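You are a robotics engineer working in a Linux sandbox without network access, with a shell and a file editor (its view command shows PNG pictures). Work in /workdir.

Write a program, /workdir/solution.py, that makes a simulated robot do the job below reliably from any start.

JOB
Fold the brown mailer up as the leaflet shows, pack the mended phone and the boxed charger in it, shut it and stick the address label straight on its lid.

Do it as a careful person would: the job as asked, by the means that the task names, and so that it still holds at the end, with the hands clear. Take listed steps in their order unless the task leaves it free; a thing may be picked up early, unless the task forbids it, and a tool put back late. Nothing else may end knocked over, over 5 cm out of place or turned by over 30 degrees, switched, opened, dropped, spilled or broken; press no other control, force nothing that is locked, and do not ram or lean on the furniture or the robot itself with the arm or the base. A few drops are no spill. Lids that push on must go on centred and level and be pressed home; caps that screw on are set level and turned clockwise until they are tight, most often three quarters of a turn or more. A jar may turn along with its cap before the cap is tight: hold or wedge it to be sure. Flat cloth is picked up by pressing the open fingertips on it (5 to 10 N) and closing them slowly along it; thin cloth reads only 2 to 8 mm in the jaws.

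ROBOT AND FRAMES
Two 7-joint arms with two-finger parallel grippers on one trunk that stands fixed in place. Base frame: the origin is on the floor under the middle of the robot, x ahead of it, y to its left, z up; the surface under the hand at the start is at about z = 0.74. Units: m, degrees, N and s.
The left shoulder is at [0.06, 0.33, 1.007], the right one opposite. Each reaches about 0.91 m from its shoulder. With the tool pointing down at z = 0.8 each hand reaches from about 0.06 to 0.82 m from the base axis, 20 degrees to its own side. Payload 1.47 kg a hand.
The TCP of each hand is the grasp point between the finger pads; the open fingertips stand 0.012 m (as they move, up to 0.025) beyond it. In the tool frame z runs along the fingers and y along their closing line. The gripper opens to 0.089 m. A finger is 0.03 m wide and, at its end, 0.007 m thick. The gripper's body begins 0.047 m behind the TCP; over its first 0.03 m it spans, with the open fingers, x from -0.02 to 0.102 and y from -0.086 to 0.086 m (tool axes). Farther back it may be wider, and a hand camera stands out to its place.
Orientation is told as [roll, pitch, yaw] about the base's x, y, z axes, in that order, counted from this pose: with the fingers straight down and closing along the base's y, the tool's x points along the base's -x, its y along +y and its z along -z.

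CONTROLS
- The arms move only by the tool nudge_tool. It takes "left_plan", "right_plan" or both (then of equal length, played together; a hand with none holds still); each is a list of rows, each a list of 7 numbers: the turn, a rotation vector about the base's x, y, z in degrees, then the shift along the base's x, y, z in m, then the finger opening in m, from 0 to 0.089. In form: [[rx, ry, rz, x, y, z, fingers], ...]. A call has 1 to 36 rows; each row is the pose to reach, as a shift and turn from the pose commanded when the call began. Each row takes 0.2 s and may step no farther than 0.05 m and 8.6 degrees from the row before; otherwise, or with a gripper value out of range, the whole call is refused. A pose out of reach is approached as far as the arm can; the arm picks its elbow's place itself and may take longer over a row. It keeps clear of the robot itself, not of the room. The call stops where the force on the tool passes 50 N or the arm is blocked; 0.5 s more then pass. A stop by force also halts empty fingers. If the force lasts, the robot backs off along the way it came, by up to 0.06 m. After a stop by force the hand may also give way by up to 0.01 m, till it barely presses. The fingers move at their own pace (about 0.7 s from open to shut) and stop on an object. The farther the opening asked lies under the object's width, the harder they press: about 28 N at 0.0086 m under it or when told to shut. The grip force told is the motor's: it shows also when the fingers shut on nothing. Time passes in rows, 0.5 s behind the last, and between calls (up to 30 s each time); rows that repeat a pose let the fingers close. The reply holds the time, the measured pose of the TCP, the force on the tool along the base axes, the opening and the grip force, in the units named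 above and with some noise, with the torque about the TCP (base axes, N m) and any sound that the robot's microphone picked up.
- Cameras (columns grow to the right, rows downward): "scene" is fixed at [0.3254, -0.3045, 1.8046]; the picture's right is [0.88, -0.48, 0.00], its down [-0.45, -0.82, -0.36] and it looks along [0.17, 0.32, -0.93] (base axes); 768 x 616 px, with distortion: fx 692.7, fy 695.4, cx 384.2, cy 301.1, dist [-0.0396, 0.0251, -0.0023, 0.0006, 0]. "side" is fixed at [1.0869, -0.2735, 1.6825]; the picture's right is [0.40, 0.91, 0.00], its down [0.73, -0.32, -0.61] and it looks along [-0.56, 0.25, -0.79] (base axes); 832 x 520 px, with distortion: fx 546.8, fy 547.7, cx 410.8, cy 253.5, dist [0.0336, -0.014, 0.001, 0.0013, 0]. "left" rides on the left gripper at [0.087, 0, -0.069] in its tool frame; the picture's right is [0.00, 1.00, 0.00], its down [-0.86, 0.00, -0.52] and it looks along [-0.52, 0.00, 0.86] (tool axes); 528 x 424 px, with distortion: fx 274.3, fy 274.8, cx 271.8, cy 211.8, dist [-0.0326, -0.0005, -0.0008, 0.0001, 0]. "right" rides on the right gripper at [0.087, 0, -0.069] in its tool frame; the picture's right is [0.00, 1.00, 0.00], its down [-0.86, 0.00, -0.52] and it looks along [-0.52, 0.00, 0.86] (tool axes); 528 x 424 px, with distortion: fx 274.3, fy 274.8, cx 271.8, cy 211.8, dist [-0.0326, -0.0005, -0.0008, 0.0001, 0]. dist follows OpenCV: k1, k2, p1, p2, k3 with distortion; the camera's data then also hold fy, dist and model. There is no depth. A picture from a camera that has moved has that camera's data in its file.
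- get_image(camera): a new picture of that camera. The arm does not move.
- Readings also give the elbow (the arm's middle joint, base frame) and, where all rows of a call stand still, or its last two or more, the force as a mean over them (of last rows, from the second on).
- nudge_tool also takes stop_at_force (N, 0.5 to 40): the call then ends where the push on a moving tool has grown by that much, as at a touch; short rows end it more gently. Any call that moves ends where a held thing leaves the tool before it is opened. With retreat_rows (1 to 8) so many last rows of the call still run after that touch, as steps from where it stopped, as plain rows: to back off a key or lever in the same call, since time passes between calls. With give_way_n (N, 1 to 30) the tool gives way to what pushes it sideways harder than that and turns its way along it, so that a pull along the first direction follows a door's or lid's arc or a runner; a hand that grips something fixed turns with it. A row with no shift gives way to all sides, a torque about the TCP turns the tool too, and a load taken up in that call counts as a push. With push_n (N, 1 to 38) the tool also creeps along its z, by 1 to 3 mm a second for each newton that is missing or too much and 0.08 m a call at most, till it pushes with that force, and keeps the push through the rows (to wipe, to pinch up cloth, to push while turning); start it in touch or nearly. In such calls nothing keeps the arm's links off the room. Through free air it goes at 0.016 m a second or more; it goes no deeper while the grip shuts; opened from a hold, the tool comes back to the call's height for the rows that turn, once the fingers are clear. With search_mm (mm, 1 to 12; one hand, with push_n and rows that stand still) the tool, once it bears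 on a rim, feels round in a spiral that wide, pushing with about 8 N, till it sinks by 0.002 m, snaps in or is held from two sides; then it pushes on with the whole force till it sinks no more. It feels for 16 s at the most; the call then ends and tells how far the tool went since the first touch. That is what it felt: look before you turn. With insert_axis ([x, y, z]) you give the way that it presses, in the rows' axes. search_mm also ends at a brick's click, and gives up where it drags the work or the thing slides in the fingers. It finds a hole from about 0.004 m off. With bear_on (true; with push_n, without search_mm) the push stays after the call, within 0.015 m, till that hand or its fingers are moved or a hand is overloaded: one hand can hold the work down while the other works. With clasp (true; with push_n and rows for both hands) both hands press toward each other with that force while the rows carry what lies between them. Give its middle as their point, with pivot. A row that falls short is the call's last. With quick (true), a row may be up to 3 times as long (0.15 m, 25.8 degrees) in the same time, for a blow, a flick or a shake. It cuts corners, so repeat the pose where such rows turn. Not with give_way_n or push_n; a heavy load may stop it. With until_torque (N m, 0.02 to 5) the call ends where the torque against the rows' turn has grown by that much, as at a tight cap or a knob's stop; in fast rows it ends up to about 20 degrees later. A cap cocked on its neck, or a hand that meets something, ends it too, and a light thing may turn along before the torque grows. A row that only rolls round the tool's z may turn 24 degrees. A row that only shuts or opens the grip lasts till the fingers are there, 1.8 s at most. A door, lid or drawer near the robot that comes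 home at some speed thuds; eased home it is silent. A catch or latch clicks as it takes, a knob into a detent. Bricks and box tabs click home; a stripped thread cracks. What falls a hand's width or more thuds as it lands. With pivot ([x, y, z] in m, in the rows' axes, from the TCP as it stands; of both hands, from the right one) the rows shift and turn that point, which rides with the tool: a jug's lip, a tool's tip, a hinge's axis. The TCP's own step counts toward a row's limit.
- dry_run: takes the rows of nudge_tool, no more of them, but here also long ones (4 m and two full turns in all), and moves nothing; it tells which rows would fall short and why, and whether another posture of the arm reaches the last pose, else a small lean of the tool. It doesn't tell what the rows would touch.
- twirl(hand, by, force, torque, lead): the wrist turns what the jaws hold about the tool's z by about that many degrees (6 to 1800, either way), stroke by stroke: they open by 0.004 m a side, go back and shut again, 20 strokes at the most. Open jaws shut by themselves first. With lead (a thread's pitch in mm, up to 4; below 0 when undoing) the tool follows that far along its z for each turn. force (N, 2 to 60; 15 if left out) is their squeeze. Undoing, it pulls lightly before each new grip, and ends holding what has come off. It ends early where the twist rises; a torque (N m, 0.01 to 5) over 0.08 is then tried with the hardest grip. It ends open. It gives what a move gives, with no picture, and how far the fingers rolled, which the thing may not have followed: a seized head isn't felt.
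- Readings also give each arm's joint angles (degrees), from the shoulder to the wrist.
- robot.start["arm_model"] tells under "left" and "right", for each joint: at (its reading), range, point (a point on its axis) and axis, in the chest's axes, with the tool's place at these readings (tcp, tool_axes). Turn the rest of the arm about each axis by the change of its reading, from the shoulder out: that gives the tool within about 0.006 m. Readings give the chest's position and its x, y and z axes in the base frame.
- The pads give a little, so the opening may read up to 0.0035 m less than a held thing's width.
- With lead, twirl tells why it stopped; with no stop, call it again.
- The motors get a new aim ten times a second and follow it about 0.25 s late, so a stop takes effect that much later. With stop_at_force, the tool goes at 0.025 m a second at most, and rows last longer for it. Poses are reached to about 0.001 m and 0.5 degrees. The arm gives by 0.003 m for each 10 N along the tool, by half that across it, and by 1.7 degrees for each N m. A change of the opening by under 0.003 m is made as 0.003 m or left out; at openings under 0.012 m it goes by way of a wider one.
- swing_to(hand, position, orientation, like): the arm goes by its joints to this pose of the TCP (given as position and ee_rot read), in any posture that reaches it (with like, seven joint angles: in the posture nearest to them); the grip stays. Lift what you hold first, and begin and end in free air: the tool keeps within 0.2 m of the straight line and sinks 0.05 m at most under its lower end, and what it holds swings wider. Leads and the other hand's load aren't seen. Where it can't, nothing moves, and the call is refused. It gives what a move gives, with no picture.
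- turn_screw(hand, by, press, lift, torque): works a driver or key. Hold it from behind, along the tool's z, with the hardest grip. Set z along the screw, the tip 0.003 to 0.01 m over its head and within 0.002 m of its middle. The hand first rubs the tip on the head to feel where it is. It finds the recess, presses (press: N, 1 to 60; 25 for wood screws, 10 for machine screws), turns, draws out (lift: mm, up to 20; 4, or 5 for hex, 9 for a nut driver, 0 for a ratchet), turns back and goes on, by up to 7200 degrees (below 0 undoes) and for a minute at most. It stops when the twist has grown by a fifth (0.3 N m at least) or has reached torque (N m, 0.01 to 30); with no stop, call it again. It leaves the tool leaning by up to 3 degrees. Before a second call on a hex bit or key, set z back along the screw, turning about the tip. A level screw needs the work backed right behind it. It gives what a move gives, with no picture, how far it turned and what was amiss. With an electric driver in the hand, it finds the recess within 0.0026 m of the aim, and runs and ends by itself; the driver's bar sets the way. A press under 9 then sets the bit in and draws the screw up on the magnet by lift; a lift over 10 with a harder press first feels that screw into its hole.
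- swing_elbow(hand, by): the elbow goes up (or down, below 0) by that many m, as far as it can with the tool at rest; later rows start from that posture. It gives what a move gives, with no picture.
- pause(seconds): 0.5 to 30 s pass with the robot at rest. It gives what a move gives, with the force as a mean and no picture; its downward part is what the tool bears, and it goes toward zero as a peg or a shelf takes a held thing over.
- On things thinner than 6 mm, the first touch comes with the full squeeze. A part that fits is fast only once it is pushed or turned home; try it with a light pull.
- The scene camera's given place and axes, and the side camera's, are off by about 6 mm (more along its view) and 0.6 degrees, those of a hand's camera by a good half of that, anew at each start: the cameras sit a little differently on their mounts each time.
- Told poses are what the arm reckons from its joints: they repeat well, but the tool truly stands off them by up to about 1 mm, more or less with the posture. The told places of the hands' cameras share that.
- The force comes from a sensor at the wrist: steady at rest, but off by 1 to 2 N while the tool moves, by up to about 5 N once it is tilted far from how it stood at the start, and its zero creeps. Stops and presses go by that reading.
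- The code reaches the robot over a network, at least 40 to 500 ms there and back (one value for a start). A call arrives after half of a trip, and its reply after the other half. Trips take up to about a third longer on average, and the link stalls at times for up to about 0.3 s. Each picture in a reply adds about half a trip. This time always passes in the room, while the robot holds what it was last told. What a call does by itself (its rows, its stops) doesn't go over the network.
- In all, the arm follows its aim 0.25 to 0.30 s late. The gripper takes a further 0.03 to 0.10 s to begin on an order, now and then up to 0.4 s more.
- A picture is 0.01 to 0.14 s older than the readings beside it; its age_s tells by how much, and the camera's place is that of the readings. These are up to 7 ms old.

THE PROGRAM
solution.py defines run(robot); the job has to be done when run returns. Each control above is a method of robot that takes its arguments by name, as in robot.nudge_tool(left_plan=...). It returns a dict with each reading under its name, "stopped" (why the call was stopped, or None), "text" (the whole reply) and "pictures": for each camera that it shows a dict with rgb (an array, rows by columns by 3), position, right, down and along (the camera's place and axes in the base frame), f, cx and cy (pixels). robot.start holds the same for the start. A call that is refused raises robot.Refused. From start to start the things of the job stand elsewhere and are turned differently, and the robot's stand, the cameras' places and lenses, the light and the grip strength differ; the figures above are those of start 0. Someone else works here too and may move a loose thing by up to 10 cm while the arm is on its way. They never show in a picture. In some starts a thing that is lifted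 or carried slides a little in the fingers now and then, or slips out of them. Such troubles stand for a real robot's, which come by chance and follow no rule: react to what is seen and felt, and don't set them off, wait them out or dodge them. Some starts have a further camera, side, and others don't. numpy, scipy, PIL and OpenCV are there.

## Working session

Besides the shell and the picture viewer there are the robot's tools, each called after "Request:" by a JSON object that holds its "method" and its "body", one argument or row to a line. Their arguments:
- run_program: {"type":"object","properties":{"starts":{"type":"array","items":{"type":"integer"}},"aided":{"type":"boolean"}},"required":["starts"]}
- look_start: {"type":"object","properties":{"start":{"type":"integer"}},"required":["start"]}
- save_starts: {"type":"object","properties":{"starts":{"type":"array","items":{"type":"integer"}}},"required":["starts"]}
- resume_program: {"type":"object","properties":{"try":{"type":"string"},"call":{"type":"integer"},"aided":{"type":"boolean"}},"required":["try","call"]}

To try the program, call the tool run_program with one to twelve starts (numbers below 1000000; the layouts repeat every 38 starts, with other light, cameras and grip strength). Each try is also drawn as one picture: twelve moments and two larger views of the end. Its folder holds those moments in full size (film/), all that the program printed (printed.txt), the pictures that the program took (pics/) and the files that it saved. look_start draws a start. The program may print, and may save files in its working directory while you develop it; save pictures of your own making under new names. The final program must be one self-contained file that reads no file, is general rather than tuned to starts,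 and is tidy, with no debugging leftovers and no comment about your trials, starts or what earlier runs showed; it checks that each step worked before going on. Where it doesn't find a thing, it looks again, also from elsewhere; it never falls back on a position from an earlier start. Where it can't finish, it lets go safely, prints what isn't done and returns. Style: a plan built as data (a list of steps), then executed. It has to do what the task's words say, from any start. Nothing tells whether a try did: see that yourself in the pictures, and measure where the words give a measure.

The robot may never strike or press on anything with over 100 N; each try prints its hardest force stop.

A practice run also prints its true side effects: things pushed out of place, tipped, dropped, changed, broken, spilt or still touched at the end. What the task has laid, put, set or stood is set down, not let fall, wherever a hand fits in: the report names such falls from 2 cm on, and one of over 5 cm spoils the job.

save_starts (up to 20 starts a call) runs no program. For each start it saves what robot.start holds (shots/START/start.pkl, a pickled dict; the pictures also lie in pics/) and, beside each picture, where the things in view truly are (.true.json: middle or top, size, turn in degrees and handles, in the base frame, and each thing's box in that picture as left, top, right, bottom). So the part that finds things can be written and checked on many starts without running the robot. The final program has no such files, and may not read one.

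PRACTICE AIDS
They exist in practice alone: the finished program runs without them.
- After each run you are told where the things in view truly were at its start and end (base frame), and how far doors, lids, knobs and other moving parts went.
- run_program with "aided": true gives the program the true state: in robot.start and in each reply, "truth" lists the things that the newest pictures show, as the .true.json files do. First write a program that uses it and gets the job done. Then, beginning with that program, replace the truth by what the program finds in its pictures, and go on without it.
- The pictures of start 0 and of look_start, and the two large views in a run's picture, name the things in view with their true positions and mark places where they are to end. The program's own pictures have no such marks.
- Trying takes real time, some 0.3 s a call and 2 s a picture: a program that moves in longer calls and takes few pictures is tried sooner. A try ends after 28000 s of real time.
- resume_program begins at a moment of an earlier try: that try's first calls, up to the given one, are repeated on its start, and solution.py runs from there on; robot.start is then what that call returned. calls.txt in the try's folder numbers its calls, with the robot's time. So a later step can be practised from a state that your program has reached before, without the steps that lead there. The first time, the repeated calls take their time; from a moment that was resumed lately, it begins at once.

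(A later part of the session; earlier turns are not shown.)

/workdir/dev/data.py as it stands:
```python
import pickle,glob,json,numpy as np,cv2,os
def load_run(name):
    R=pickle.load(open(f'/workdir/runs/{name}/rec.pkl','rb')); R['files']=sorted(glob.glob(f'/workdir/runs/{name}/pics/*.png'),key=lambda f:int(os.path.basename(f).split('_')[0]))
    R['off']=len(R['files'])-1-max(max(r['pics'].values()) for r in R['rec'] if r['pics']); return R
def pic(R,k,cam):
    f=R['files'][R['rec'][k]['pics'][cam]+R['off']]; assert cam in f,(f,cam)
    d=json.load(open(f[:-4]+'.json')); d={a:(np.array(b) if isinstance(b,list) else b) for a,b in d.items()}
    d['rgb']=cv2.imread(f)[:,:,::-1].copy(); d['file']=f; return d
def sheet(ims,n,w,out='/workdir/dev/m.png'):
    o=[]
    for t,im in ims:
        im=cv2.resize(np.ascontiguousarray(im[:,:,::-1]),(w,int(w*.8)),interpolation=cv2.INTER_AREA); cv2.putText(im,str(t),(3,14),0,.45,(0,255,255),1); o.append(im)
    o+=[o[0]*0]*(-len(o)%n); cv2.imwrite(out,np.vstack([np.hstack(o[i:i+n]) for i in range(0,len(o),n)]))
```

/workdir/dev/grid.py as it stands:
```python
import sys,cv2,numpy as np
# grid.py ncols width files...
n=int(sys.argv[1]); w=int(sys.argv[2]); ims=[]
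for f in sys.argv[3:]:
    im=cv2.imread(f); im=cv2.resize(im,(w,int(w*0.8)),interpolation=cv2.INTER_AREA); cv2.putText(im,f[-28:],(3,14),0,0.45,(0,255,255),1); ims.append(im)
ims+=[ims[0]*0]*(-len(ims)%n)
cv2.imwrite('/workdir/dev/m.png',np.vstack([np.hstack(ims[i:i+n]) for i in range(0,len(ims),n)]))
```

View /workdir/runs/102_start1040/film.png

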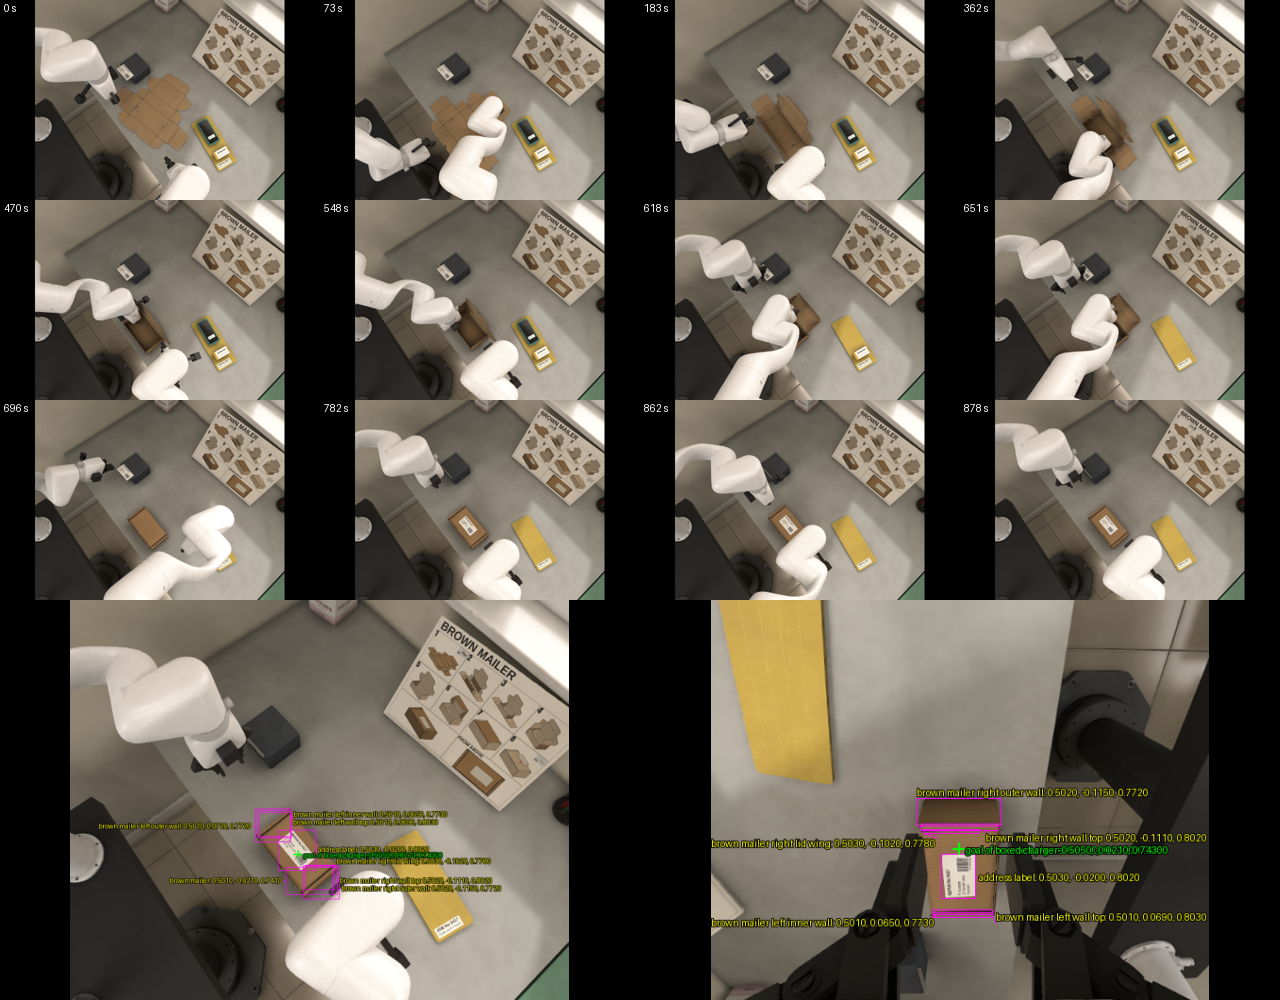

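```bash
cd /workdir; sed -n 1520,1728p solution.py
```

```text
    arms.go(RIGHT, leading((-54, 69), 82), leading((-68, 66), 88, 60), step=5, turn=4, dwell=1)
    pressed = raised(arms.pose[RIGHT], -12)
    arms.go(RIGHT, pressed, pressed, raised(pressed, 14), step=3)
    arms.move({RIGHT: [raised(pressed, 40), box.pose(RIGHT, (0, 170, 170), 270, opening=70)],
               LEFT: [backstop(66, 40, 28), backstop(70, 170, 135)]}, step=20, dwell=1)


# ---------------------------------------------------------------- labelling

def pinching(frame, swivel, pitch, u, z, opening=0):
    """The left hand at the near edge of a label in this frame, with the foremost corner of its lower pad at (u, z).

    The hand swivels in the plane of its pads, which leaves the label's bend as it is.
    """
    pose = frame.pose(LEFT, (0, 0, 0), 270, (pitch - 90, 0), opening)
    normal = attitude(pose)[:, 1] * np.sign(attitude(pose)[2, 1])
    axes = rot(normal, swivel) @ attitude(pose)
    bite = frame.place((u, 18 - 8 * np.sign(swivel) + 0.45 * max(swivel, 0), z)) + abs(swivel) / 8 * attitude(pose)[:, 2]
    return pose_like(pose, bite + 15 * np.sign(swivel) * axes[:, 0] + normal * opening / 2, axes)


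def label_grasp(job, label):
    """The plainest swivel and pitch that reach the label and the lid, and the arm's posture at both."""
    arms, wall = job.arms, max(420, label.y + 110)
    grasps = itertools.product((0, 10, -10, 20, -20, 30), (40, 50, 60))
    for swivel, pitch in sorted(grasps, key=lambda grasp: abs(grasp[0]) + 1.5 * grasp[1]):
        picking = [pinching(label, swivel, pitch, *at) for at in ((-45, 160), (-50, 62), (-14, 62))]
        laying = [pinching(job.box, swivel, 40, *at) for at in ((-10, 160), (-11, 69), (-60, 95))]
        picks = arms.safe_postures(LEFT, picking, wall)
        lays = picks and arms.safe_postures(LEFT, laying, wall)
        pairs = [(pick, lay) for pick in picks for lay in lays if arms.lowest(LEFT, pick, lay) > 125]
        if pairs:
            return swivel, pitch, *min(pairs, key=lambda pair: np.abs(pair[0] - pair[1]).max())
    raise Trouble('the label cannot be reached')


def on_lid_top(box, u, v, z, lean=0):
    """The shut right hand over the shut lid."""
    return box.pose(RIGHT, (u, v, z), 270, (lean, 0), point=(0, 6.5 * (lean > 0), 0))


def look_for_label(job, laid=False):
    """Look for the label from beside its feeder, from between that and the box, and from beside the box."""
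    offered, box = job.sight.on_feeder(), job.box
    lookouts = [(offered.x - 45, offered.y - 80), (offered.x, (offered.y + box.y) / 2 + 50), (box.x - 20, box.y + 120)]
    for x, y in lookouts[::-1] if laid else lookouts:
        job.arms.travel(LEFT, ROOM.pose(LEFT, (max(x, 400), y, 195)))
        label = job.sight.find('label')
        if label:
            return label
    raise Trouble('the label is not in sight')


def peel_label(job, label):
    """Pinch the label's free edge and peel it off its feeder.  Returns the swivel, and the posture for laying it."""
    arms = job.arms
    for _ in range(3):
        swivel, pitch, pick, lay = label_grasp(job, label)
        arms.swing(LEFT, pinching(label, swivel, pitch, -45, 160), pick)
        aimed, label = label, job.find('label')
        if label.distance(aimed) < 20:
            break
    at = partial(pinching, label, swivel, pitch)
    arms.go(LEFT, at(-50, 62, 30), at(-14, 62, 30), step=15, dwell=1)
    arms.go(LEFT, at(-14, 72, 24), at(-14, 80, 14), step=4, dwell=1)
    arms.go(LEFT, at(-14, 80), dwell=4)
    arms.go(LEFT, at(-22, 92), at(-40, 118), step=5)
    arms.go(LEFT, at(-45, 160), step=15, dwell=1)
    if job.sight.find('label'):
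        raise Trouble('the label is still on its feeder')
    return swivel, lay


def lay_label(job):
    """Lay the label on the middle of the lid, and hold its far edge down while the fingers leave it."""
    arms = job.arms
    arms.travel(RIGHT, on_lid_top(job.box, 60, 190, 170, 20))
    if not job.label_hold:
        wait(job, LEFT, 180)
        label = look_for_label(job)
        if job.sight.in_mailer(label):
            return
        job.label_hold = peel_label(job, label)
    swivel, lay = job.label_hold
    arms.swing(LEFT, pinching(job.box, swivel, 40, -10, 160), lay)
    box, job.label_hold = job.see(), None
    at, pressing = partial(pinching, box, swivel, 40), partial(on_lid_top, box)
    arms.go(LEFT, at(-4, 92), step=10, dwell=1)
    arms.go(LEFT, at(-4, 86), at(-8, 78), at(-11.5, 69), step=3, dwell=1)
    arms.go(RIGHT, pressing(30, 22, 105, 30), pressing(17, 22, 72, 30), dwell=1)
    arms.go(RIGHT, pressing(17, 22, 56, 30), step=3, dwell=1)
    arms.go(LEFT, at(-11.5, 69, 14), dwell=2)
    arms.go(LEFT, at(-30, 70, 14), step=4)
    arms.go(LEFT, at(-60, 95, 14), at(-40, 165, 14), step=15)
    arms.go(RIGHT, pressing(17, 22, 75, 30), step=10)
    arms.go(RIGHT, pressing(60, 150, 130, 20), beside(box, RIGHT, 270))
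    if not job.sight.in_mailer(look_for_label(job, laid=True)):
        raise Trouble('the label is not on the lid')


def press_label(job):
    """Press the label down all over, and see that it lies straight."""
    arms, label = job.arms, job.sight.places['label']
    wait(job, LEFT, 180)
    arms.go(RIGHT, on_lid_top(label, 15, 30, 130), on_lid_top(label, 15, 30, 80))
    for u, v in itertools.product((15, 0, -15), (30, 0, -30)):
        arms.go(RIGHT, *[on_lid_top(label, u, v, z) for z in (72, 65, 58, 58, 72)], step=7)
    arms.go(RIGHT, on_lid_top(label, 0, 0, 100), on_lid_top(job.box, 0, 150, 150), dwell=1)
    label, box = look_for_label(job, laid=True), job.see()
    off, skew = np.linalg.norm(box.local(label.origin)), abs(label.yaw - box.yaw)
    print(f'The label lies {off:.0f} mm off the middle of the lid and {skew:.1f} degrees askew.')
    if off > 20 or skew > 6:
        raise Trouble('the label is not straight on the middle of the lid')


# ---------------------------------------------------------------- the plan

def survey(job):
    """Look at the flat blank from several sides, which also trues up the cameras, and find the other things."""
    arms, views = job.arms, []
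    elsewhere = job.setbacks * np.array([-15, 30, 20])
    for at, yaw, cameras in (((430, 230, 230), 180, CAMERAS), ((630, 320, 250), 180, CAMERAS),
                             ((520, 170, 200), 75, CAMERAS[1:]), ((540, 190, 220), 270, CAMERAS)):
        poses = {hand: ROOM.pose(hand, at + elsewhere, yaw, opening=89) for hand in SIDE}
        if not views:
            for hand, pose in poses.items():
                arms.swing(hand, pose)
        arms.move({hand: [pose] for hand, pose in poses.items()}, dwell=1)
        views += job.sight.pictures(cameras)
    job.sight.survey(views)


# folds: the angles that creases are to have after the step; slack: by how much they may fall short.
Step = namedtuple('Step', 'name action arguments folds slack', defaults=((), {}, 18))


def pair(part, angle):
    return {sided(hand, part): angle for hand in SIDE}


def side_steps(hand):
    side = SIDE[hand]
    return [Step(f'fold the {side} front ear in', fold_ear, (hand, -1), {f'{side} front ear': 85, 'front wall': 71}),
            Step(f'fold the {side} back ear in', fold_ear, (hand, 1), {f'{side} back ear': 78, 'back wall': 71}),
            Step(f'raise the {side} side', raise_side, (hand,), {f'{side} outer wall': 38})]


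def double_wall(hand):
    return {'front wall': 88, 'back wall': 86, sided(hand, 'front ear'): 89, sided(hand, 'back ear'): 87,
            sided(hand, 'outer wall'): 89, sided(hand, 'wall top'): 88, sided(hand, 'inner wall'): 91}


PLAN = [
    Step('find the things', survey),
    Step('crease the back wall', crease_back_wall, (), {'back wall': 35}, 10),
    Step('stand the back wall up', stand_back_wall, (), {'back wall': 79, **pair('back ear', -10)}),
    Step('stand the front wall up', stand_front_wall, (), {'front wall': 76}),
    *side_steps(RIGHT),
    *side_steps(LEFT),
    Step('stand the long walls upright', square_tray, (), {'back wall': 81}, 8),
    Step('roll the left wall down and lock it', roll_side, (LEFT, FRONT_WALL), double_wall(LEFT)),
    Step('roll the right wall down and lock it', roll_side, (RIGHT, SIDE_WALL), double_wall(RIGHT)),
    Step('set the box where there is room', carry_box),
    Step('fold the left wing', fold_wing, (LEFT,), {'left lid wing': 93}),
    Step('fold the right wing', fold_wing, (RIGHT,), {'right lid wing': 93}),
    Step('fold the tuck flap', fold_tuck, (), {'tuck flap': 55, 'lid': -45}),
    Step('pack the phone', pack, ('phone',)),
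    Step('pack the charger', pack, ('charger',)),
    Step('shut the lid', shut_lid, (), {'lid': 91, 'tuck flap': 88}, 10),
    Step('lay the label on the lid', lay_label),
    Step('press the label down', press_label),
]
TRIES = 3


def unfinished(job, step):
    """The step's creases that were last seen short of their angles."""
    return [name for name, angle in step.folds.items() if np.sign(angle) * (angle - job.sight.folds[name]) > step.slack]


def attempt(job, step):
    """Do a step once and check it, on a repeat also from the sides.  Returns what is amiss, or None."""
    try:
        step.action(job, *step.arguments)
        if step.folds:
            job.see(step.folds)
    except (Trouble, job.robot.Refused) as trouble:
        let_go(job, step.folds)
        return str(trouble)
    if job.setbacks and unfinished(job, step):
        let_go(job, step.folds)
    short = unfinished(job, step)
    return 'not folded far enough: ' + ', '.join(short) if short else None


def run(robot):
    """Work through the plan; where a step fails every try, let go and tell what is left."""
    job = Job(robot)
    for index, step in enumerate(PLAN):
        for setbacks in range(TRIES):
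            job.setbacks = setbacks
            amiss = attempt(job, step)
            print(f'{step.name}: {amiss or "done"}')
            if not amiss:
                break
        else:
            let_go(job)
            print('Not done:', '; '.join(rest.name for rest in PLAN[index:]))
            return
```

```bash
cd /workdir; grep -n "^def \|^class " solution.py | sed -n 1,200p; cat dev/blind.py; cat dev/t_1041.py
```

```text
25:class Trouble(Exception):
32:def cosd(angle):
36:def sind(angle):
40:def wrap(angle, period=360):
44:def rot(axis, angle):
48:def turn_between(start, end):
52:def finger_length(opening):
57:def attitude(pose):
61:def tcp(pose):
66:def pose_like(pose, tip, axes):
75:def shifted(pose, by):
79:def raised(pose, by):
83:def at_height(pose, z):
87:def opened(pose, opening):
92:def gripped(pose, opening):
98:def resting(pose, z):
104:def arc(centre, radius, angles, sign=1, gap=0):
110:class Frame:
147:class Arms:
337:def sided(hand, part):
341:def both_sides(corners):
345:def rectangle(u0, u1, v0, v1):
349:def outline_points(corners, spacing, z=0):
355:def blank_panels():
380:def borne_by(name):
385:class Mailer:
436:def painted(thing, surround, scale):
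455:def finger_clouds(arms, hand):
464:def arm_clouds(arms, hand):
477:def grown(mask, pixels):
481:def sample(image, pixels):
485:class View:
569:def table_colour(views):
578:def table_edge(views):
590:def scan(views, frame, folds, reach, turn):
610:def fit(views, frame, folds, errors, loose_cameras=False):
650:def mismatch(views, found):
661:def likeness(colours, free, pattern):
673:def spot(views, thing, around, z, surround, reach, turn):
692:class Sight:
808:class Job:
845:def beside(box, hand, yaw, opening=0):
850:def wait(job, hand, yaw, opening=0):
858:def make_way(job, hand, yaw, goal):
864:def withdraw(job, hand):
878:def let_go(job, folds=None):
891:def zone(u0, u1, v0, v1, z):
903:def crowding(job, frame, zones, wanted=12):
916:def roomy_place(job, zones, xs, y_range, liked, allowed=bool):
923:def roomy_way(job, start, goal, longest):
940:def side_place(job, hand):
953:def over_base(box, hand, u, v, z):
957:def take_base(job, hand):
967:def release_base(job, hand):
974:def take_side_wall(job, hand):
987:def release_side_wall(job, hand):
995:def on_front_wall(job, wall, height, yaw, opening=0):
1001:def take_front_wall(job, hand, yaw=270):
1019:def release_front_wall(job, hand, yaw=270):
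1035:def drag_blank(job):
1069:def slide(job, hand, goal):
1078:def carry(job, goal):
1089:def ready_side(job, hand):
1098:def carry_box(job):
1106:def scoop(box, hand, u, v, z, yaw=175, outward=0):
1111:def crease_back_wall(job):
1141:def stand_back_wall(job):
1171:def stand_front_wall(job):
1192:def fold_ear(job, hand, end):
1210:def raise_side(job, hand):
1230:def handy(box):
1236:def square_tray(job):
1258:def roll_side(job, hand, grip):
1312:def fold_wing(job, hand):
1337:def on_lid(lid, radius, gap=0):
1342:def fold_tuck(job):
1368:def grasp_for(place):
1377:def set_down(arms, hand, lowest, opening):
1384:def over_thing(place, z, opening):
1389:def by_the_box(job):
1394:def go_over(job, place, z, opening):
1402:def look_for(job, name, opening):
1413:def hover_over(job, name, opening):
1426:def lay_in_box(job, name, place):
1454:def put_back(job, name, place):
1464:def pack(job, name):
1480:def shut_lid(job):
1529:def pinching(frame, swivel, pitch, u, z, opening=0):
1541:def label_grasp(job, label):
1556:def on_lid_top(box, u, v, z, lean=0):
1561:def look_for_label(job, laid=False):
1573:def peel_label(job, label):
1593:def lay_label(job):
1620:def press_label(job):
1637:def survey(job):
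1656:def pair(part, angle):
1660:def side_steps(hand):
1667:def double_wall(hand):
1695:def unfinished(job, step):
1700:def attempt(job, step):
1715:def run(robot):
# replay of an unaided run: readings are rebuilt from the hand cameras' places, joints by IK seeded from a logged run
exec(open('/workdir/dev/vis.py').read())
def rdpic(f):
    d=json.load(open(f[:-4]+'.json')); d={a:(np.array(b) if isinstance(b,list) else b) for a,b in d.items()}
    d['rgb']=cv2.imread(f)[:,:,::-1].copy(); return d
def groups(run):
    fs=sorted(glob.glob(f'/workdir/runs/{run}/pics/*.png'),key=lambda f:int(os.path.basename(f).split('_')[0]))[4:]; G=[]; g={}
    for f in fs:
        c=f.split('_')[-1][:-4]; g[c]=f
        if c=='right': G.append(g); g={}
    return G
SEEDS=[r['now'] for n in ('098_start238','098_start225','093_start93','095_start133') for r in load_run(n)['rec']]
def blind_views(start,g):
    a=mkarms(start,dict(start)); now={}
    for h in SIDE:
        s=SIDE[h]; p0=start['pictures'][s]; t0,R0=a.measured(h); C0=np.array([p0[k] for k in('right','down','along')]).T
        p=rdpic(g[s]); C=np.array([p[k] for k in('right','down','along')]).T
        R=C@C0.T@R0; t=1000*p['position']-R@R0.T@(1000*np.array(p0['position'])-t0)
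        def dist(n):
            q,Q=mkarms(start,n).measured(h); return np.linalg.norm(q-t)+3*np.linalg.norm(turn_between(Q,R))
        n=min(SEEDS,key=dist); o=1000*n[s+'_opening']
        pose=pose_like(np.array([0,0,0,180,0,0,o]),t+R[:,2]*finger_length(o),R)
        j,miss=a.solve(h,pose,n[s+'_joint angles'])
        now.update({s+'_position':t/1000,s+'_ee_rot':Rotation.from_matrix(R@DOWN).as_euler('xyz',degrees=True),s+'_opening':o/1000,s+'_joint angles':j})
    a=mkarms(start,now)
    return [View(c,rdpic(f),[cl for h in SIDE for cl in finger_clouds(a,h)+(arm_clouds(a,h) if SIDE[h]!=c else [])]) for c,f in g.items()]
exec(open('/workdir/dev/blind.py').read())
start=pickle.load(open('/workdir/shots/1041/start.pkl','rb')); G=groups('099_start1041'); print(len(G))
S=Sight(None,None); S.survey([v for g in G[:4] for v in blind_views(start,g)]); print(S.edge,S.errors.round(1),S.table)
S.box=Frame(461,28,1); S.expected=dict(S.expected); S.expected.update({'front wall':71,'back wall':71,'right front ear':85,'left front ear':85,'right back ear':78,'left back ear':78,'right outer wall':38})
pickle.dump((S.edge,S.errors,S.table,{k:(v.x,v.y,v.yaw) for k,v in S.places.items()}),open('/tmp/s1041.pkl','wb'))
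V=S.read(blind_views(start,G[-4])); ims=[]
for a in (38,26.6,15.2,0):
    f=fit(V,S.box,{**S.expected,'left outer wall':a},S.errors)
    print(a,'%.0f %.0f %.1f'%(f.frame.x,f.frame.y,f.frame.yaw),f.matched,f.seen,[round(mismatch([v],f)) for v in V],{SH[k]:round(v) for k,v in f.folds.items()})
    if a in(38,15.2): ims+=[(f'{a} {v.camera}',overlay(v,Mailer(f.frame,f.folds))) for v in V]
sheet(ims,3,600)
E=dict(S.expected)
for g in G[-4:]:
    S.expected=dict(E); S.box=Frame(461,28,1); V=blind_views(start,g); S.pictures=lambda:V
    print(S.track({'left outer wall':38},g is not G[-1]),round(S.folds['left outer wall']))
```

```bash
cd /workdir; sed -n 425,845p solution.py
```

```text
YELLOW, ORANGE, TEAL = (1.05, 0.9, 0.5), (1.45, 1.2, 0.6), (0.45, 0.85, 0.9)
BROWN, SHADE = (1.15, 0.93, 0.68), (0.4, 0.3, 0.2)
THINGS = {
    'phone': Thing((128, 58, 16), 0.42, [(-64, 64, -29, 29, TEAL), (-57, 58, -25, 25, BLACK), (-37, -23, -18, 18, WHITE)]),
    'charger': Thing((70, 36, 20), 0.54, [(-35, 35, -18, 18, WHITE), (-35, -26, -18, 18, ORANGE)]),
    'board': Thing((106, 260, 6), 0.36, [(-53, 53, -130, 130, YELLOW), (-29, 29, -9, 119, BLACK),
                                         (-26, 35, -80, -44, WHITE), (-44, 26, -123, -99, WHITE)]),
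    'feeder': Thing((140, 120, 75), 0.42, [(-40, 70, -60, 60, SLATE), (-70, -24, -44.5, 44.5, WHITE)]),
    'label': Thing((46, 89, 0), 0.42, [(-23, 23, -44.5, 44.5, WHITE)])}


def painted(thing, surround, scale):
    """A picture of a thing's top with a narrow border of what it lies on."""
    counts = [int((length + 14) / scale) for length in thing.size[:2]]
    u, v = ((np.arange(count) - (count - 1) / 2) * scale for count in counts)
    image = np.tile(np.float32(surround), (*counts, 1))
    for u0, u1, v0, v1, colour in thing.patches:
        share = np.outer(*(np.clip(np.minimum(t - low, high - t) / scale + 0.5, 0, 1)
                           for t, low, high in ((u, u0, u1), (v, v0, v1))))
        image += share[..., None] * (colour - image)
    return image


# ---------------------------------------------------------------- pictures

CAMERAS = 'scene', 'left', 'right'
HUES = np.float32([(0.2, 0.4, 0.2), (1, -1, 0), (0, 1, -1)]).T
BALL = np.array([d / np.linalg.norm(d) for d in itertools.product((-1, 0, 1), repeat=3) if any(d)])


def finger_clouds(arms, hand):
    """Clouds of points whose hulls cover the pads and links of a hand's fingers."""
    (place, axes), half = arms.measured(hand), arms.opening(hand) / 2
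    pad, link = ((-2, 2), (9, 2), (16, -12), (16, -42), (-2, -42)), ((2, -32), (20, -32), (52, -60), (-half, -72))
    tip = place + finger_length(2 * half) * axes[:, 2]
    return [tip + np.array([(x, side * (half + y), z) for x in (-17, 17) for y, z in part]) @ axes.T
            for side in (1, -1) for part in (pad, link)]


def arm_clouds(arms, hand):
    """Clouds of points whose hulls cover an arm down to the body of its hand."""
    place, axes, hinges, (_, shoulder, upper, elbow, wrist, _, _) = arms.chain(hand, arms.joints(hand))
    fore = wrist + hinges[4] * ((elbow - wrist) @ hinges[4])
    top, flange, left, right, back, camera = place + np.array([
        (0, 0, -270), (0, 0, -130), (0, 30, -78), (0, -30, -78), (-40, 0, -105), (90, 0, -90)]) @ axes.T
    bulge = hand * 65 * hinges[5]
    rods = ((shoulder, upper, 75), (upper, elbow + hand * 45 * hinges[3], 80), (elbow, fore, 75), (fore, wrist, 65),
            ((fore + wrist + bulge) / 2, wrist + bulge, 55), (wrist, top, 60), (top, flange, 52), (left, right, 45),
            (back, camera, 30))
    return [(np.linspace(a, b, 4)[:, None] + radius * BALL).reshape(-1, 3) for a, b, radius in rods]


def grown(mask, pixels):
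    return cv2.dilate(mask.astype(np.uint8), np.ones((2 * pixels + 1,) * 2, np.uint8)) > 0


def sample(image, pixels):
    return ndimage.map_coordinates(image, [pixels[..., 1], pixels[..., 0]], output=float, order=1)


class View:
    """One picture without its distortion, and its camera's place."""

    def __init__(self, camera, picture, hidden):
        self.camera, self.f, self.centre = camera, picture['f'], np.array([picture['cx'], picture['cy']])
        lens, self.lens = [np.array([[self.f, 0, self.centre[0]], [0, fy, self.centre[1]], [0, 0, 1]])
                           for fy in (picture.get('fy', self.f), self.f)]
        distortion = np.array(picture.get('dist', [0] * 5), float)
        rgb = cv2.undistort(np.ascontiguousarray(picture['rgb'], np.uint8), lens, distortion, None, self.lens)
        self.rgb = cv2.GaussianBlur(rgb.astype(np.float32), (0, 0), 0.7) + 3
        self.told = 1000 * np.array(picture['position']), np.array([picture[axis] for axis in ('right', 'down', 'along')])
        self.correct(np.zeros(6))
        self.free = ~self.cover(hidden)

    def correct(self, error):
        """Set the camera off from its told place by this shift and turn in its own axes."""
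        eye, axes = self.told
        self.eye, self.axes = eye + error[:3] @ axes, rot(error[3:], 1).T @ axes

    def project(self, points):
        local = (points - self.eye) @ self.axes.T
        return self.centre + self.f * local[..., :2] / np.maximum(local[..., 2:], 10), local[..., 2]

    def cover(self, clouds):
        """The pixels within the hulls of these clouds of points."""
        mask = np.zeros(self.rgb.shape[:2], np.uint8)
        for cloud in clouds:
            pixels, depth = self.project(cloud)
            if np.sum(depth > 10) > 2:
                cv2.fillConvexPoly(mask, cv2.convexHull((8 * pixels[depth > 10]).astype(np.int32)), 1, shift=3)
        return mask > 0

    def colours_at(self, points):
        """The colours at those of the points that the robot does not hide."""
        pixels, depth = self.project(points)
        columns, rows = pixels[(depth > 30) & (sample(self.free, pixels) > 0.9)].astype(int).T
        return self.rgb[rows, columns]

    def weigh(self, table, ground, board):
        """Rate each pixel from bare table (0) to card (1); plain pixels are those with nothing but table behind the card."""
        self.colours = self.rgb / table
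        self.card = np.clip(np.log(self.colours[..., 0] / self.colours[..., 2]) / 0.55, -0.1, 1.2)
        self.plain = self.free & self.cover([ground]) & ~self.cover(board)

    def silhouette(self, mailer):
        """Which contour points of the mailer border on the background; the points, their normals, and both in the picture."""
        points, normals = mailer.contours(self.eye)
        pixels, depth = self.project(points)
        across = normals @ self.axes[:2].T
        across *= (self.f / np.maximum(depth, 10) / np.sum(across ** 2, axis=1))[:, None]
        outward = across / np.linalg.norm(across, axis=1)[:, None]
        mask = self.cover(mailer.slabs()).astype(np.float32)
        inner, near, far = (sample(mask, pixels + k * outward) for k in (-2.5, 2, 6))
        kept = np.flatnonzero((depth > 30) & (inner > 0.5) & (near < 0.5) & (far < 0.5))
        return kept, points[kept], normals[kept], pixels[kept], across[kept]

    def edges(self, mailer, reach):
        """The plain points of the silhouette, and how far outward of each the card ends (nan: not within reach)."""
        kept, points, normals, pixels, across = self.silhouette(mailer)
        scale = np.linalg.norm(across, axis=1)
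        steps = np.arange(-40, 41)
        lines = pixels[:, None] + steps[:, None] * (across / scale[:, None])[:, None]
        plain = ndimage.minimum_filter1d(sample(self.plain.astype(np.float32), lines), 7) > 0.9
        fall = -5 * ndimage.gaussian_filter1d(sample(self.card, lines), 1.6, order=1)
        off = np.abs(steps) / (2 + reach * scale[:, None])
        peaks = plain & (off < 1) & (fall > 0.35) & (fall == ndimage.maximum_filter1d(fall, 5))
        best = np.clip(np.argmax(peaks * (np.minimum(fall, 0.8) + 0.5 - 0.5 * off), axis=1), 1, len(steps) - 2)
        before, top, after = (fall[np.arange(len(best)), best + k] for k in (-1, 0, 1))
        found = (steps[best] + (after - before) / np.maximum(4 * top - 2 * before - 2 * after, 1e-6)) / scale
        found[~peaks.any(axis=1)] = np.nan
        usable = plain[:, len(steps) // 2]
        return kept[usable], points[usable], normals[usable], found[usable], np.hypot(1, 0.8 / scale[usable])

    def plan(self, frame, size, z, scale):
        """The colours and the free pixels of a level patch round the frame, with rows along its u and columns along its v."""
        corner = frame.place((scale / 2 - size[0] / 2, scale / 2 - size[1] / 2, z))
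        warp = self.lens @ self.axes @ np.c_[scale * frame.axes[:, 1], scale * frame.axes[:, 0], corner - self.eye]
        shape = round(size[1] / scale), round(size[0] / scale)
        rows, columns = np.ogrid[:shape[1], :shape[0]]
        colours, free = (cv2.warpPerspective(image, warp, shape, flags=cv2.INTER_LINEAR | cv2.WARP_INVERSE_MAP)
                         for image in (self.colours, self.free.astype(np.float32)))
        return colours, (free > 0.9) & (warp[2, 0] * columns + warp[2, 1] * rows + warp[2, 2] > 30)


def table_colour(views):
    """The colour of the table in one camera: that of the least red of the brighter among evenly spread spots."""
    spots = ROOM.place([(x, y, 0) for x in range(490, 741, 10) for y in range(-450, 451, 10)])
    colours = np.concatenate([view.colours_at(spots) for view in views])
    colours = colours[colours[:, 1] > 0.6 * np.median(colours[:, 1])]
    redness = colours[:, 0] / colours[:, 2]
    return np.median(colours[redness < np.percentile(redness, 30)], axis=0)


def table_edge(views):
    """The x at which all the views show a straight change of colour."""
    size, contrasts = (420, 700), []
    for view in views:
        colours, free = view.plan(Frame(400, 0, 0), size, 0, 1)
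        change = np.linalg.norm(ndimage.gaussian_filter1d(np.log(colours + 0.05), 1.5, axis=0, order=1), axis=2)
        free = ndimage.minimum_filter1d(free, 11, axis=0)
        contrasts.append(np.sum(np.minimum(change, 0.04) * free, axis=1) / (free.sum(axis=1) + 100))
    contrast = np.sum(contrasts, axis=0)
    return 400.5 - size[0] / 2 + np.argmax(ndimage.gaussian_filter1d(contrast - ndimage.median_filter(contrast, 31), 1))


def scan(views, frame, folds, reach, turn):
    """The place within this reach and turn of the frame where the mailer's silhouette fits the views best."""
    shifts = np.array([(x, y, 0) for x, y in itertools.product(np.arange(-reach, reach + 1, 10), repeat=2)])
    yaws = frame.yaw + np.arange(-turn, turn + 1, 5)
    scores = np.zeros((len(yaws), len(shifts)))
    for view in views:
        _, points, normals, _, _ = (part[::3] for part in view.silhouette(Mailer(frame, folds)))
        probes, signs = frame.local(np.r_[points - 9 * normals, points + 9 * normals]), np.repeat([1, -1], len(points))
        rating = np.pad((np.clip(view.card, 0, 1) - 0.5) * view.plain, 1)
        for score, yaw in zip(scores, yaws):
            pixels, _ = view.project(Frame(frame.x, frame.y, yaw).place(probes) + shifts[:, None])
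            columns, rows = (np.clip(pixels[..., k] + 1.5, 0, rating.shape[1 - k] - 1).astype(int) for k in (0, 1))
            score += rating[rows, columns] @ signs
    best_yaw, best_shift = np.unravel_index(np.argmax(scores), scores.shape)
    return Frame(*(frame.origin + shifts[best_shift])[:2], yaws[best_yaw])


Fit = namedtuple('Fit', 'frame folds errors seen matched')


def fit(views, frame, folds, errors, loose_cameras=False):
    """Fit the mailer's place and creases, and if asked the cameras' errors, to the edges of the card in the views."""
    start = np.r_[frame.x, frame.y, frame.yaw, [folds[name] for name in CREASES], np.ravel(errors)]
    firm = [folds[name] == 0 or 87 <= folds[name] <= 91 for name in CREASES]
    camera_spread = np.repeat([6, 0.6, 3, 0.35, 3, 0.35], 3)
    crease_play, camera_play = (0.01, 1) if loose_cameras else (1, 0.01)
    spread = np.r_[8, 8, 3, np.where(firm, 2, 5) * crease_play, camera_spread * camera_play]

    def unpacked(state):
        return Frame(*state[:3]), dict(zip(CREASES, state[3:-18])), state[-18:].reshape(3, 6)

    state = start
    for reach in (16, 10, 5, 3) + (3, 3) * loose_cameras:
        frame, folds, errors = unpacked(state)
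        mailer, parts = Mailer(frame, folds), []
        for view in views:
            camera = CAMERAS.index(view.camera)
            view.correct(errors[camera])
            kept, points, normals, off, noise = view.edges(mailer, reach)

            def turning(axis, pivot):
                return np.radians(np.sum(normals * np.cross(axis, points - pivot), axis=1))

            slope = np.zeros((len(kept), len(state)))
            slope[:, :3] = np.c_[normals[:, :2], turning(Z, frame.origin)]
            slope[:, 3:-18] = np.transpose([turning(*hinge) for hinge in mailer.hinges[1:]]) * Mailer.RIDES_ON[kept]
            swaying = np.transpose([turning(axis, view.eye) for axis in view.axes])
            slope[:, -18:][:, 6 * camera:6 * camera + 6] = -np.c_[normals @ view.axes.T, swaying]
            parts.append((slope, off, noise))
        slope, off, noise = map(np.concatenate, zip(*parts))
        seen, found = len(off), np.isfinite(off)
        slope, off, noise, change = slope[found], off[found], noise[found], np.zeros(len(state))
        for width in (1, 0.7, 0.5, 0.4):
            weight = (1 + ((off - slope @ change) / (width * reach + noise)) ** 2) ** -2 / (2 * noise) ** 2
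            change = np.linalg.solve((slope.T * weight) @ slope + np.diag(spread ** -2),
                                     (slope.T * weight) @ off + (start - state) / spread ** 2)
        state = state + change
    return Fit(*unpacked(state), seen, int(np.sum(np.abs(off - slope @ change) < 1.5 * noise)))


def mismatch(views, found):
    """The area in mm² where the views show card and the fitted mailer has none, or the other way round."""
    area = 0
    for view in views:
        pixel = np.linalg.norm(found.frame.place(50 * Z) - view.eye) / view.f
        mask, margin = view.cover(Mailer(found.frame, found.folds).slabs()), 1 + round(2.5 / pixel)
        wrong = (view.card > 0.7) & ~grown(mask, margin) | (view.card < 0.3) & ~grown(~mask, margin)
        area += pixel ** 2 * np.sum(view.plain & wrong)
    return area


def likeness(colours, free, pattern):
    """For each place of the pattern in the picture: how alike the two are in form and contrast, and what share is free."""
    def means(image):
        rows, columns = pattern.shape[:2]
        return cv2.blur(image, (columns, rows), anchor=(0, 0))[:1 - rows, :1 - columns]

    image, pattern = colours @ HUES, (pattern - pattern.mean(axis=(0, 1))) @ HUES
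    shared = cv2.matchTemplate(image, pattern, cv2.TM_CCORR) / pattern[..., 0].size
    spread = np.sum(means(image ** 2) - means(image) ** 2 + np.mean(pattern ** 2, axis=(0, 1)), axis=2)
    return 2 * shared / spread, means(free.astype(np.float32))


def spot(views, thing, around, z, surround, reach, turn):
    """The place within this reach and turn of the frame where a thing's top at height z fits the views best, and how well."""
    for scale, yaw_step in ((4 if reach > 130 else 2.5, 7.5), (1.5, 2), (0.7, 0.5)):
        pattern, border, best = painted(thing, surround, scale), int(reach / scale), (-1, around)
        size = (np.array(pattern.shape[:2]) + 2 * border) * scale
        for yaw in around.yaw + np.arange(-turn, turn + 0.1, yaw_step):
            frame, total, weights = Frame(around.x, around.y, yaw), 0, 0.1
            for view in views:
                alike, share = likeness(*view.plan(frame, size, z, scale), pattern)
                weight = share ** 6 * view.f / np.linalg.norm(frame.place(z * Z) - view.eye)
                total, weights = total + weight * alike, weights + weight
            scores = total / weights
            if scores.max() > best[0]:
                shift = (np.array(np.unravel_index(np.argmax(scores), scores.shape)) - border) * scale
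                best = scores.max(), Frame(*frame.place((*shift, 0))[:2], yaw)
        (score, around), reach, turn = best, 2.5 * scale, yaw_step * 0.8
    return around, score


class Sight:
    """Finds the things and follows the mailer, with the scene camera and the two on the hands."""

    def __init__(self, robot, arms):
        self.robot, self.arms = robot, arms
        self.errors, self.table = np.zeros((3, 6)), {}
        self.box, self.edge, self.places = Frame(510, 0, 0), 270, {}
        self.expected = self.folds = dict.fromkeys(CREASES, 0)

    def pictures(self, cameras=CAMERAS):
        views = []
        for camera in cameras:
            picture = self.robot.get_image(camera=camera)['pictures'][camera]
            hidden = [cloud for hand in SIDE for cloud in finger_clouds(self.arms, hand)
                      + (arm_clouds(self.arms, hand) if SIDE[hand] != camera else [])]
            views.append(View(camera, picture, hidden))
        return views

    def read(self, views):
        """Apply what is known of the cameras and the table to the views."""
        ground = ROOM.place(outline_points(rectangle(self.edge + 5, self.edge + 540, -540, 540), 25))
        board = [place.place(np.concatenate([outline_points(rectangle(-u, u, -v, v), 25, z) for z in (0, top)]))
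                 for place, (u, v), top in self.obstacles() if top < 40]
        for view in views:
            view.correct(self.errors[CAMERAS.index(view.camera)])
            view.weigh(self.table[view.camera], ground, board)
        return views

    def obstacles(self):
        """What stands on the table: its place, half its length and width, and its height."""
        return [(place, np.array(THINGS[name].size[:2]) / 2 + 1, THINGS[name].size[2] + self.ground(name, place)[0])
                for name, place in self.places.items()]

    def in_mailer(self, place):
        return np.all(np.abs(self.box.local(place.origin)[:2]) < (45, 80))

    def ground(self, name, place):
        """How high above the table a thing at this place lies, and the colour round it."""
        if name in ('board', 'feeder'):
            return 0, BARE
        if name == 'label':
            return (65.5, BROWN) if self.in_mailer(place) else (75, np.average([SLATE, BARE], axis=0, weights=(3, 1)))
        if self.in_mailer(place):
            return CARD + THINGS['phone'].size[2] * (name == 'charger'), SHADE
        size = np.array(THINGS['board'].size)
        if np.all(np.abs(self.places['board'].local(place.origin)[:2]) < size[:2] / 2 + 12):
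            return size[2], np.average([YELLOW, BARE], axis=0, weights=(2, 1))
        return 0, BARE

    def locate(self, views, name, around, reach, turn):
        """Search for a thing within this reach and turn of a frame.  Tells whether it is there."""
        thing, (foot, surround) = THINGS[name], self.ground(name, around)
        place, alike = spot(views, thing, around, foot + thing.size[2], surround, reach, turn)
        there = alike > thing.alike * (0.7 if surround is SHADE else 1)
        if there:
            self.places[name] = place
        return there

    def survey(self, views):
        """Find the table's edge, the flat blank and the other things; the blank also trues up the cameras."""
        self.table = {camera: table_colour([view for view in views if view.camera == camera]) for camera in CAMERAS}
        self.errors, self.places, self.edge = np.zeros((3, 6)), {}, 270
        self.edge = table_edge(self.read(views))
        found = fit(views, scan(self.read(views), Frame(510, 0, 0), self.folds, 200, 85), self.folds, self.errors, True)
        if found.matched < max(200, 0.65 * found.seen):
            raise Trouble('the flat mailer is not in sight')
        self.box, self.errors = found.frame, found.errors
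        self.edge = table_edge(self.read(views))
        for name, around, reach, turn in (('board', Frame(600, -300, 0), 280, 180), ('feeder', Frame(600, 300, 0), 280, 60),
                                          ('phone', None, 190, 180), ('charger', None, 190, 180)):
            if not self.locate(views, name, around or self.places['board'], reach, turn):
                raise Trouble(f'the {name} is not in sight')

    def on_feeder(self):
        """Where the feeder offers its label."""
        feeder = self.places['feeder']
        return Frame(*feeder.place((-47, 0, 0))[:2], feeder.yaw)

    def find(self, name):
        """Look for the phone, the charger or the label: where it was, in or on the mailer, then all round."""
        views = self.read(self.pictures())
        if name == 'label':
            self.locate(views, 'feeder', self.places['feeder'], 125, 30)
            searches = (self.on_feeder(), 12, 8), (self.box, 45, 45)
        else:
            all_round = Frame(self.box.x + 100, self.box.y - 200, 0)
            searches = (self.places[name], 125, 180), (self.box, 55, 180), (all_round, 330, 180)
        return self.places[name] if any(self.locate(views, name, *search) for search in searches) else None

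    def track(self, folds, finished=True):
        """Follow the mailer, whose creases may have gone all or part of the way to these angles.  Tells if it is seen."""
        views = self.read(self.pictures())
        doubts = {1: 0 if finished else 200, 0.7: 600, 0.4: 200, 0: 100} if folds else {0: 0}
        guesses = [{name: angle + share * (folds.get(name, angle) - angle) for name, angle in self.expected.items()}
                   for share in doubts]

        def likeliest(frame):
            fits = [fit(views, frame, guess, self.errors) for guess in guesses]
            rims = np.concatenate(Mailer(frame, guesses[0]).rims)
            afar = [view for view in views if np.linalg.norm(rims - view.eye, axis=1).min() > 60]
            best = np.argmin([mismatch(afar, found) + doubt for found, doubt in zip(fits, doubts.values())])
            return fits[best], guesses[best]

        found, guess = likeliest(self.box)
        if found.matched < 0.8 * found.seen:
            moved = likeliest(scan(views, self.box, guess, 130, 45))
            if moved[0].matched > 1.2 * found.matched + 5:
                found, guess = moved
        if found.matched <= 0.35 * found.seen:
            return False
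        self.box, self.folds, self.expected = found.frame, found.folds, guess
        return True


# ---------------------------------------------------------------- the state of the work

class Job:
    """What is known of the work, and which hand holds the mailer how."""

    def __init__(self, robot):
        self.robot, self.arms = robot, Arms(robot)
        self.sight = Sight(robot, self.arms)
        self.holding, self.locked, self.label_hold, self.setbacks = None, set(), None, 0

    @property
    def box(self):
        return self.sight.box

    def see(self, folds=None, finished=True):
        """Look at the mailer; folds are the angles toward which its creases have just been worked."""
        if not self.sight.track(folds or {}, finished):
            raise Trouble('the mailer is not in sight')
        return self.box

    def find(self, name):
        place = self.sight.find(name)
        if not place:
            raise Trouble(f'the {name} is not in sight')
        return place

    def hold(self, grip=None, hand=None):
        """Have the mailer held with this grip of this hand alone, or not at all."""
        if self.holding == (grip, hand):
            return
        if self.holding:
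            old_grip, old_hand = self.holding
            self.holding = None
            old_grip.release(self, old_hand)
        if grip:
            grip.take(self, hand)
            self.holding = grip, hand


def beside(box, hand, yaw, opening=0):
```

Request:
{"method": "save_starts", "body": {
  "starts": [1040]
}}

```text
shots/1040: start.pkl, pics/000_scene.true.json, pics/000_right.true.json, pics/000_left.true.json, pics/000_side.true.json
```

```bash
cd /workdir; P=runs/102_start1040/pics; python dev/grid.py 3 600 $P/525_scene.png $P/526_left.png $P/527_right.png $P/541_scene.png $P/542_left.png $P/543_right.png; cat dev/vis.py | head -60
```

```text
import sys,time; sys.path.insert(0,'/workdir/dev')
from data import *
for f in ('a_base','b_shape','b_sight'): exec(compile(open(f'/workdir/src/{f}.py').read(),f,'exec'))
_h=open('/workdir/src/h_truth.py').read(); FAKE=True
exec(_h[:_h.index('def hands')]); exec(_h[_h.index('LABELS='):])
class FR:
    def __init__(s,start): s.start=start
def mkarms(start,now):
    a=Arms.__new__(Arms); a.robot=FR(start); a.now=now; return a
def mkviews(R,k,cams=CAMERAS):
    r=R['rec'][k]; a=mkarms(R['start'],r['now']); out=[]
    for c in cams:
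        if c in r['pics']: out.append(View(c,pic(R,k,c),[cl for h in SIDE for cl in finger_clouds(a,h)+(arm_clouds(a,h) if SIDE[h]!=c else [])]))
    return out
def overlay(v,mailer=None,reach=3):
    im=np.clip(v.rgb*np.where(v.plain,1,.55)[...,None],0,255).astype(np.uint8).copy()
    if mailer:
        kept,P,N,off,noise=v.edges(mailer,reach); px,_=v.project(P)
        for p,o,n in zip(px,off,noise): cv2.circle(im,tuple(p.round().astype(int)),2,(0,255,0) if abs(o)<1.5*n else (255,0,0) if np.isnan(o) else (0,0,255),-1)
    return im
def ground(edge): return ROOM.place(outline_points(rectangle(edge+4,edge+470,-540,540),25))
def ground(edge): return ROOM.place(outline_points(rectangle(edge+4,edge+540,-540,540),25))
def calibrated(R,run):
    V=[v for k in range(5) if R['rec'][k]['kind']=='survey' or k==4 for v in mkviews(R,k)]
    col={c:table_colour([v for v in V if v.camera==c]) for c in CAMERAS}
    e=EDGES[int(run.split('start')[1])%38]
    for v in V: v.weigh(col[v.camera],ground(e),[])
    T={}
    for r in R['rec'][:5]: T.update(r['truth'])
    f=fit(V,true_frame(T),dict.fromkeys(CREASES,0),np.zeros((3,6)),True)
    return V,col,e,f,T
RUNS=['083_start0','083_start1','083_start12','083_start22','084_start49','084_start50','084_start54','084_start60']
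def true_board(T):
    p,c=[1000*np.array(T[x]['centre']) for x in('mended phone','boxed charger')]; b=p+(c-p)*55/117; return Frame(b[0],b[1],T['mended phone']['yaw'])
def err(F,G,per=360): d=G.local(F.origin); return '%.1f %.1f %.1f'%(d[0],d[1],wrap(F.yaw-G.yaw,per))
def blue(v): return np.clip(v.rgb*np.where(v.free[...,None],1,np.array([.6,.6,1]))+np.where(v.free,0,60)[...,None]*np.array([0,0,1]),0,255).astype(np.uint8)
```

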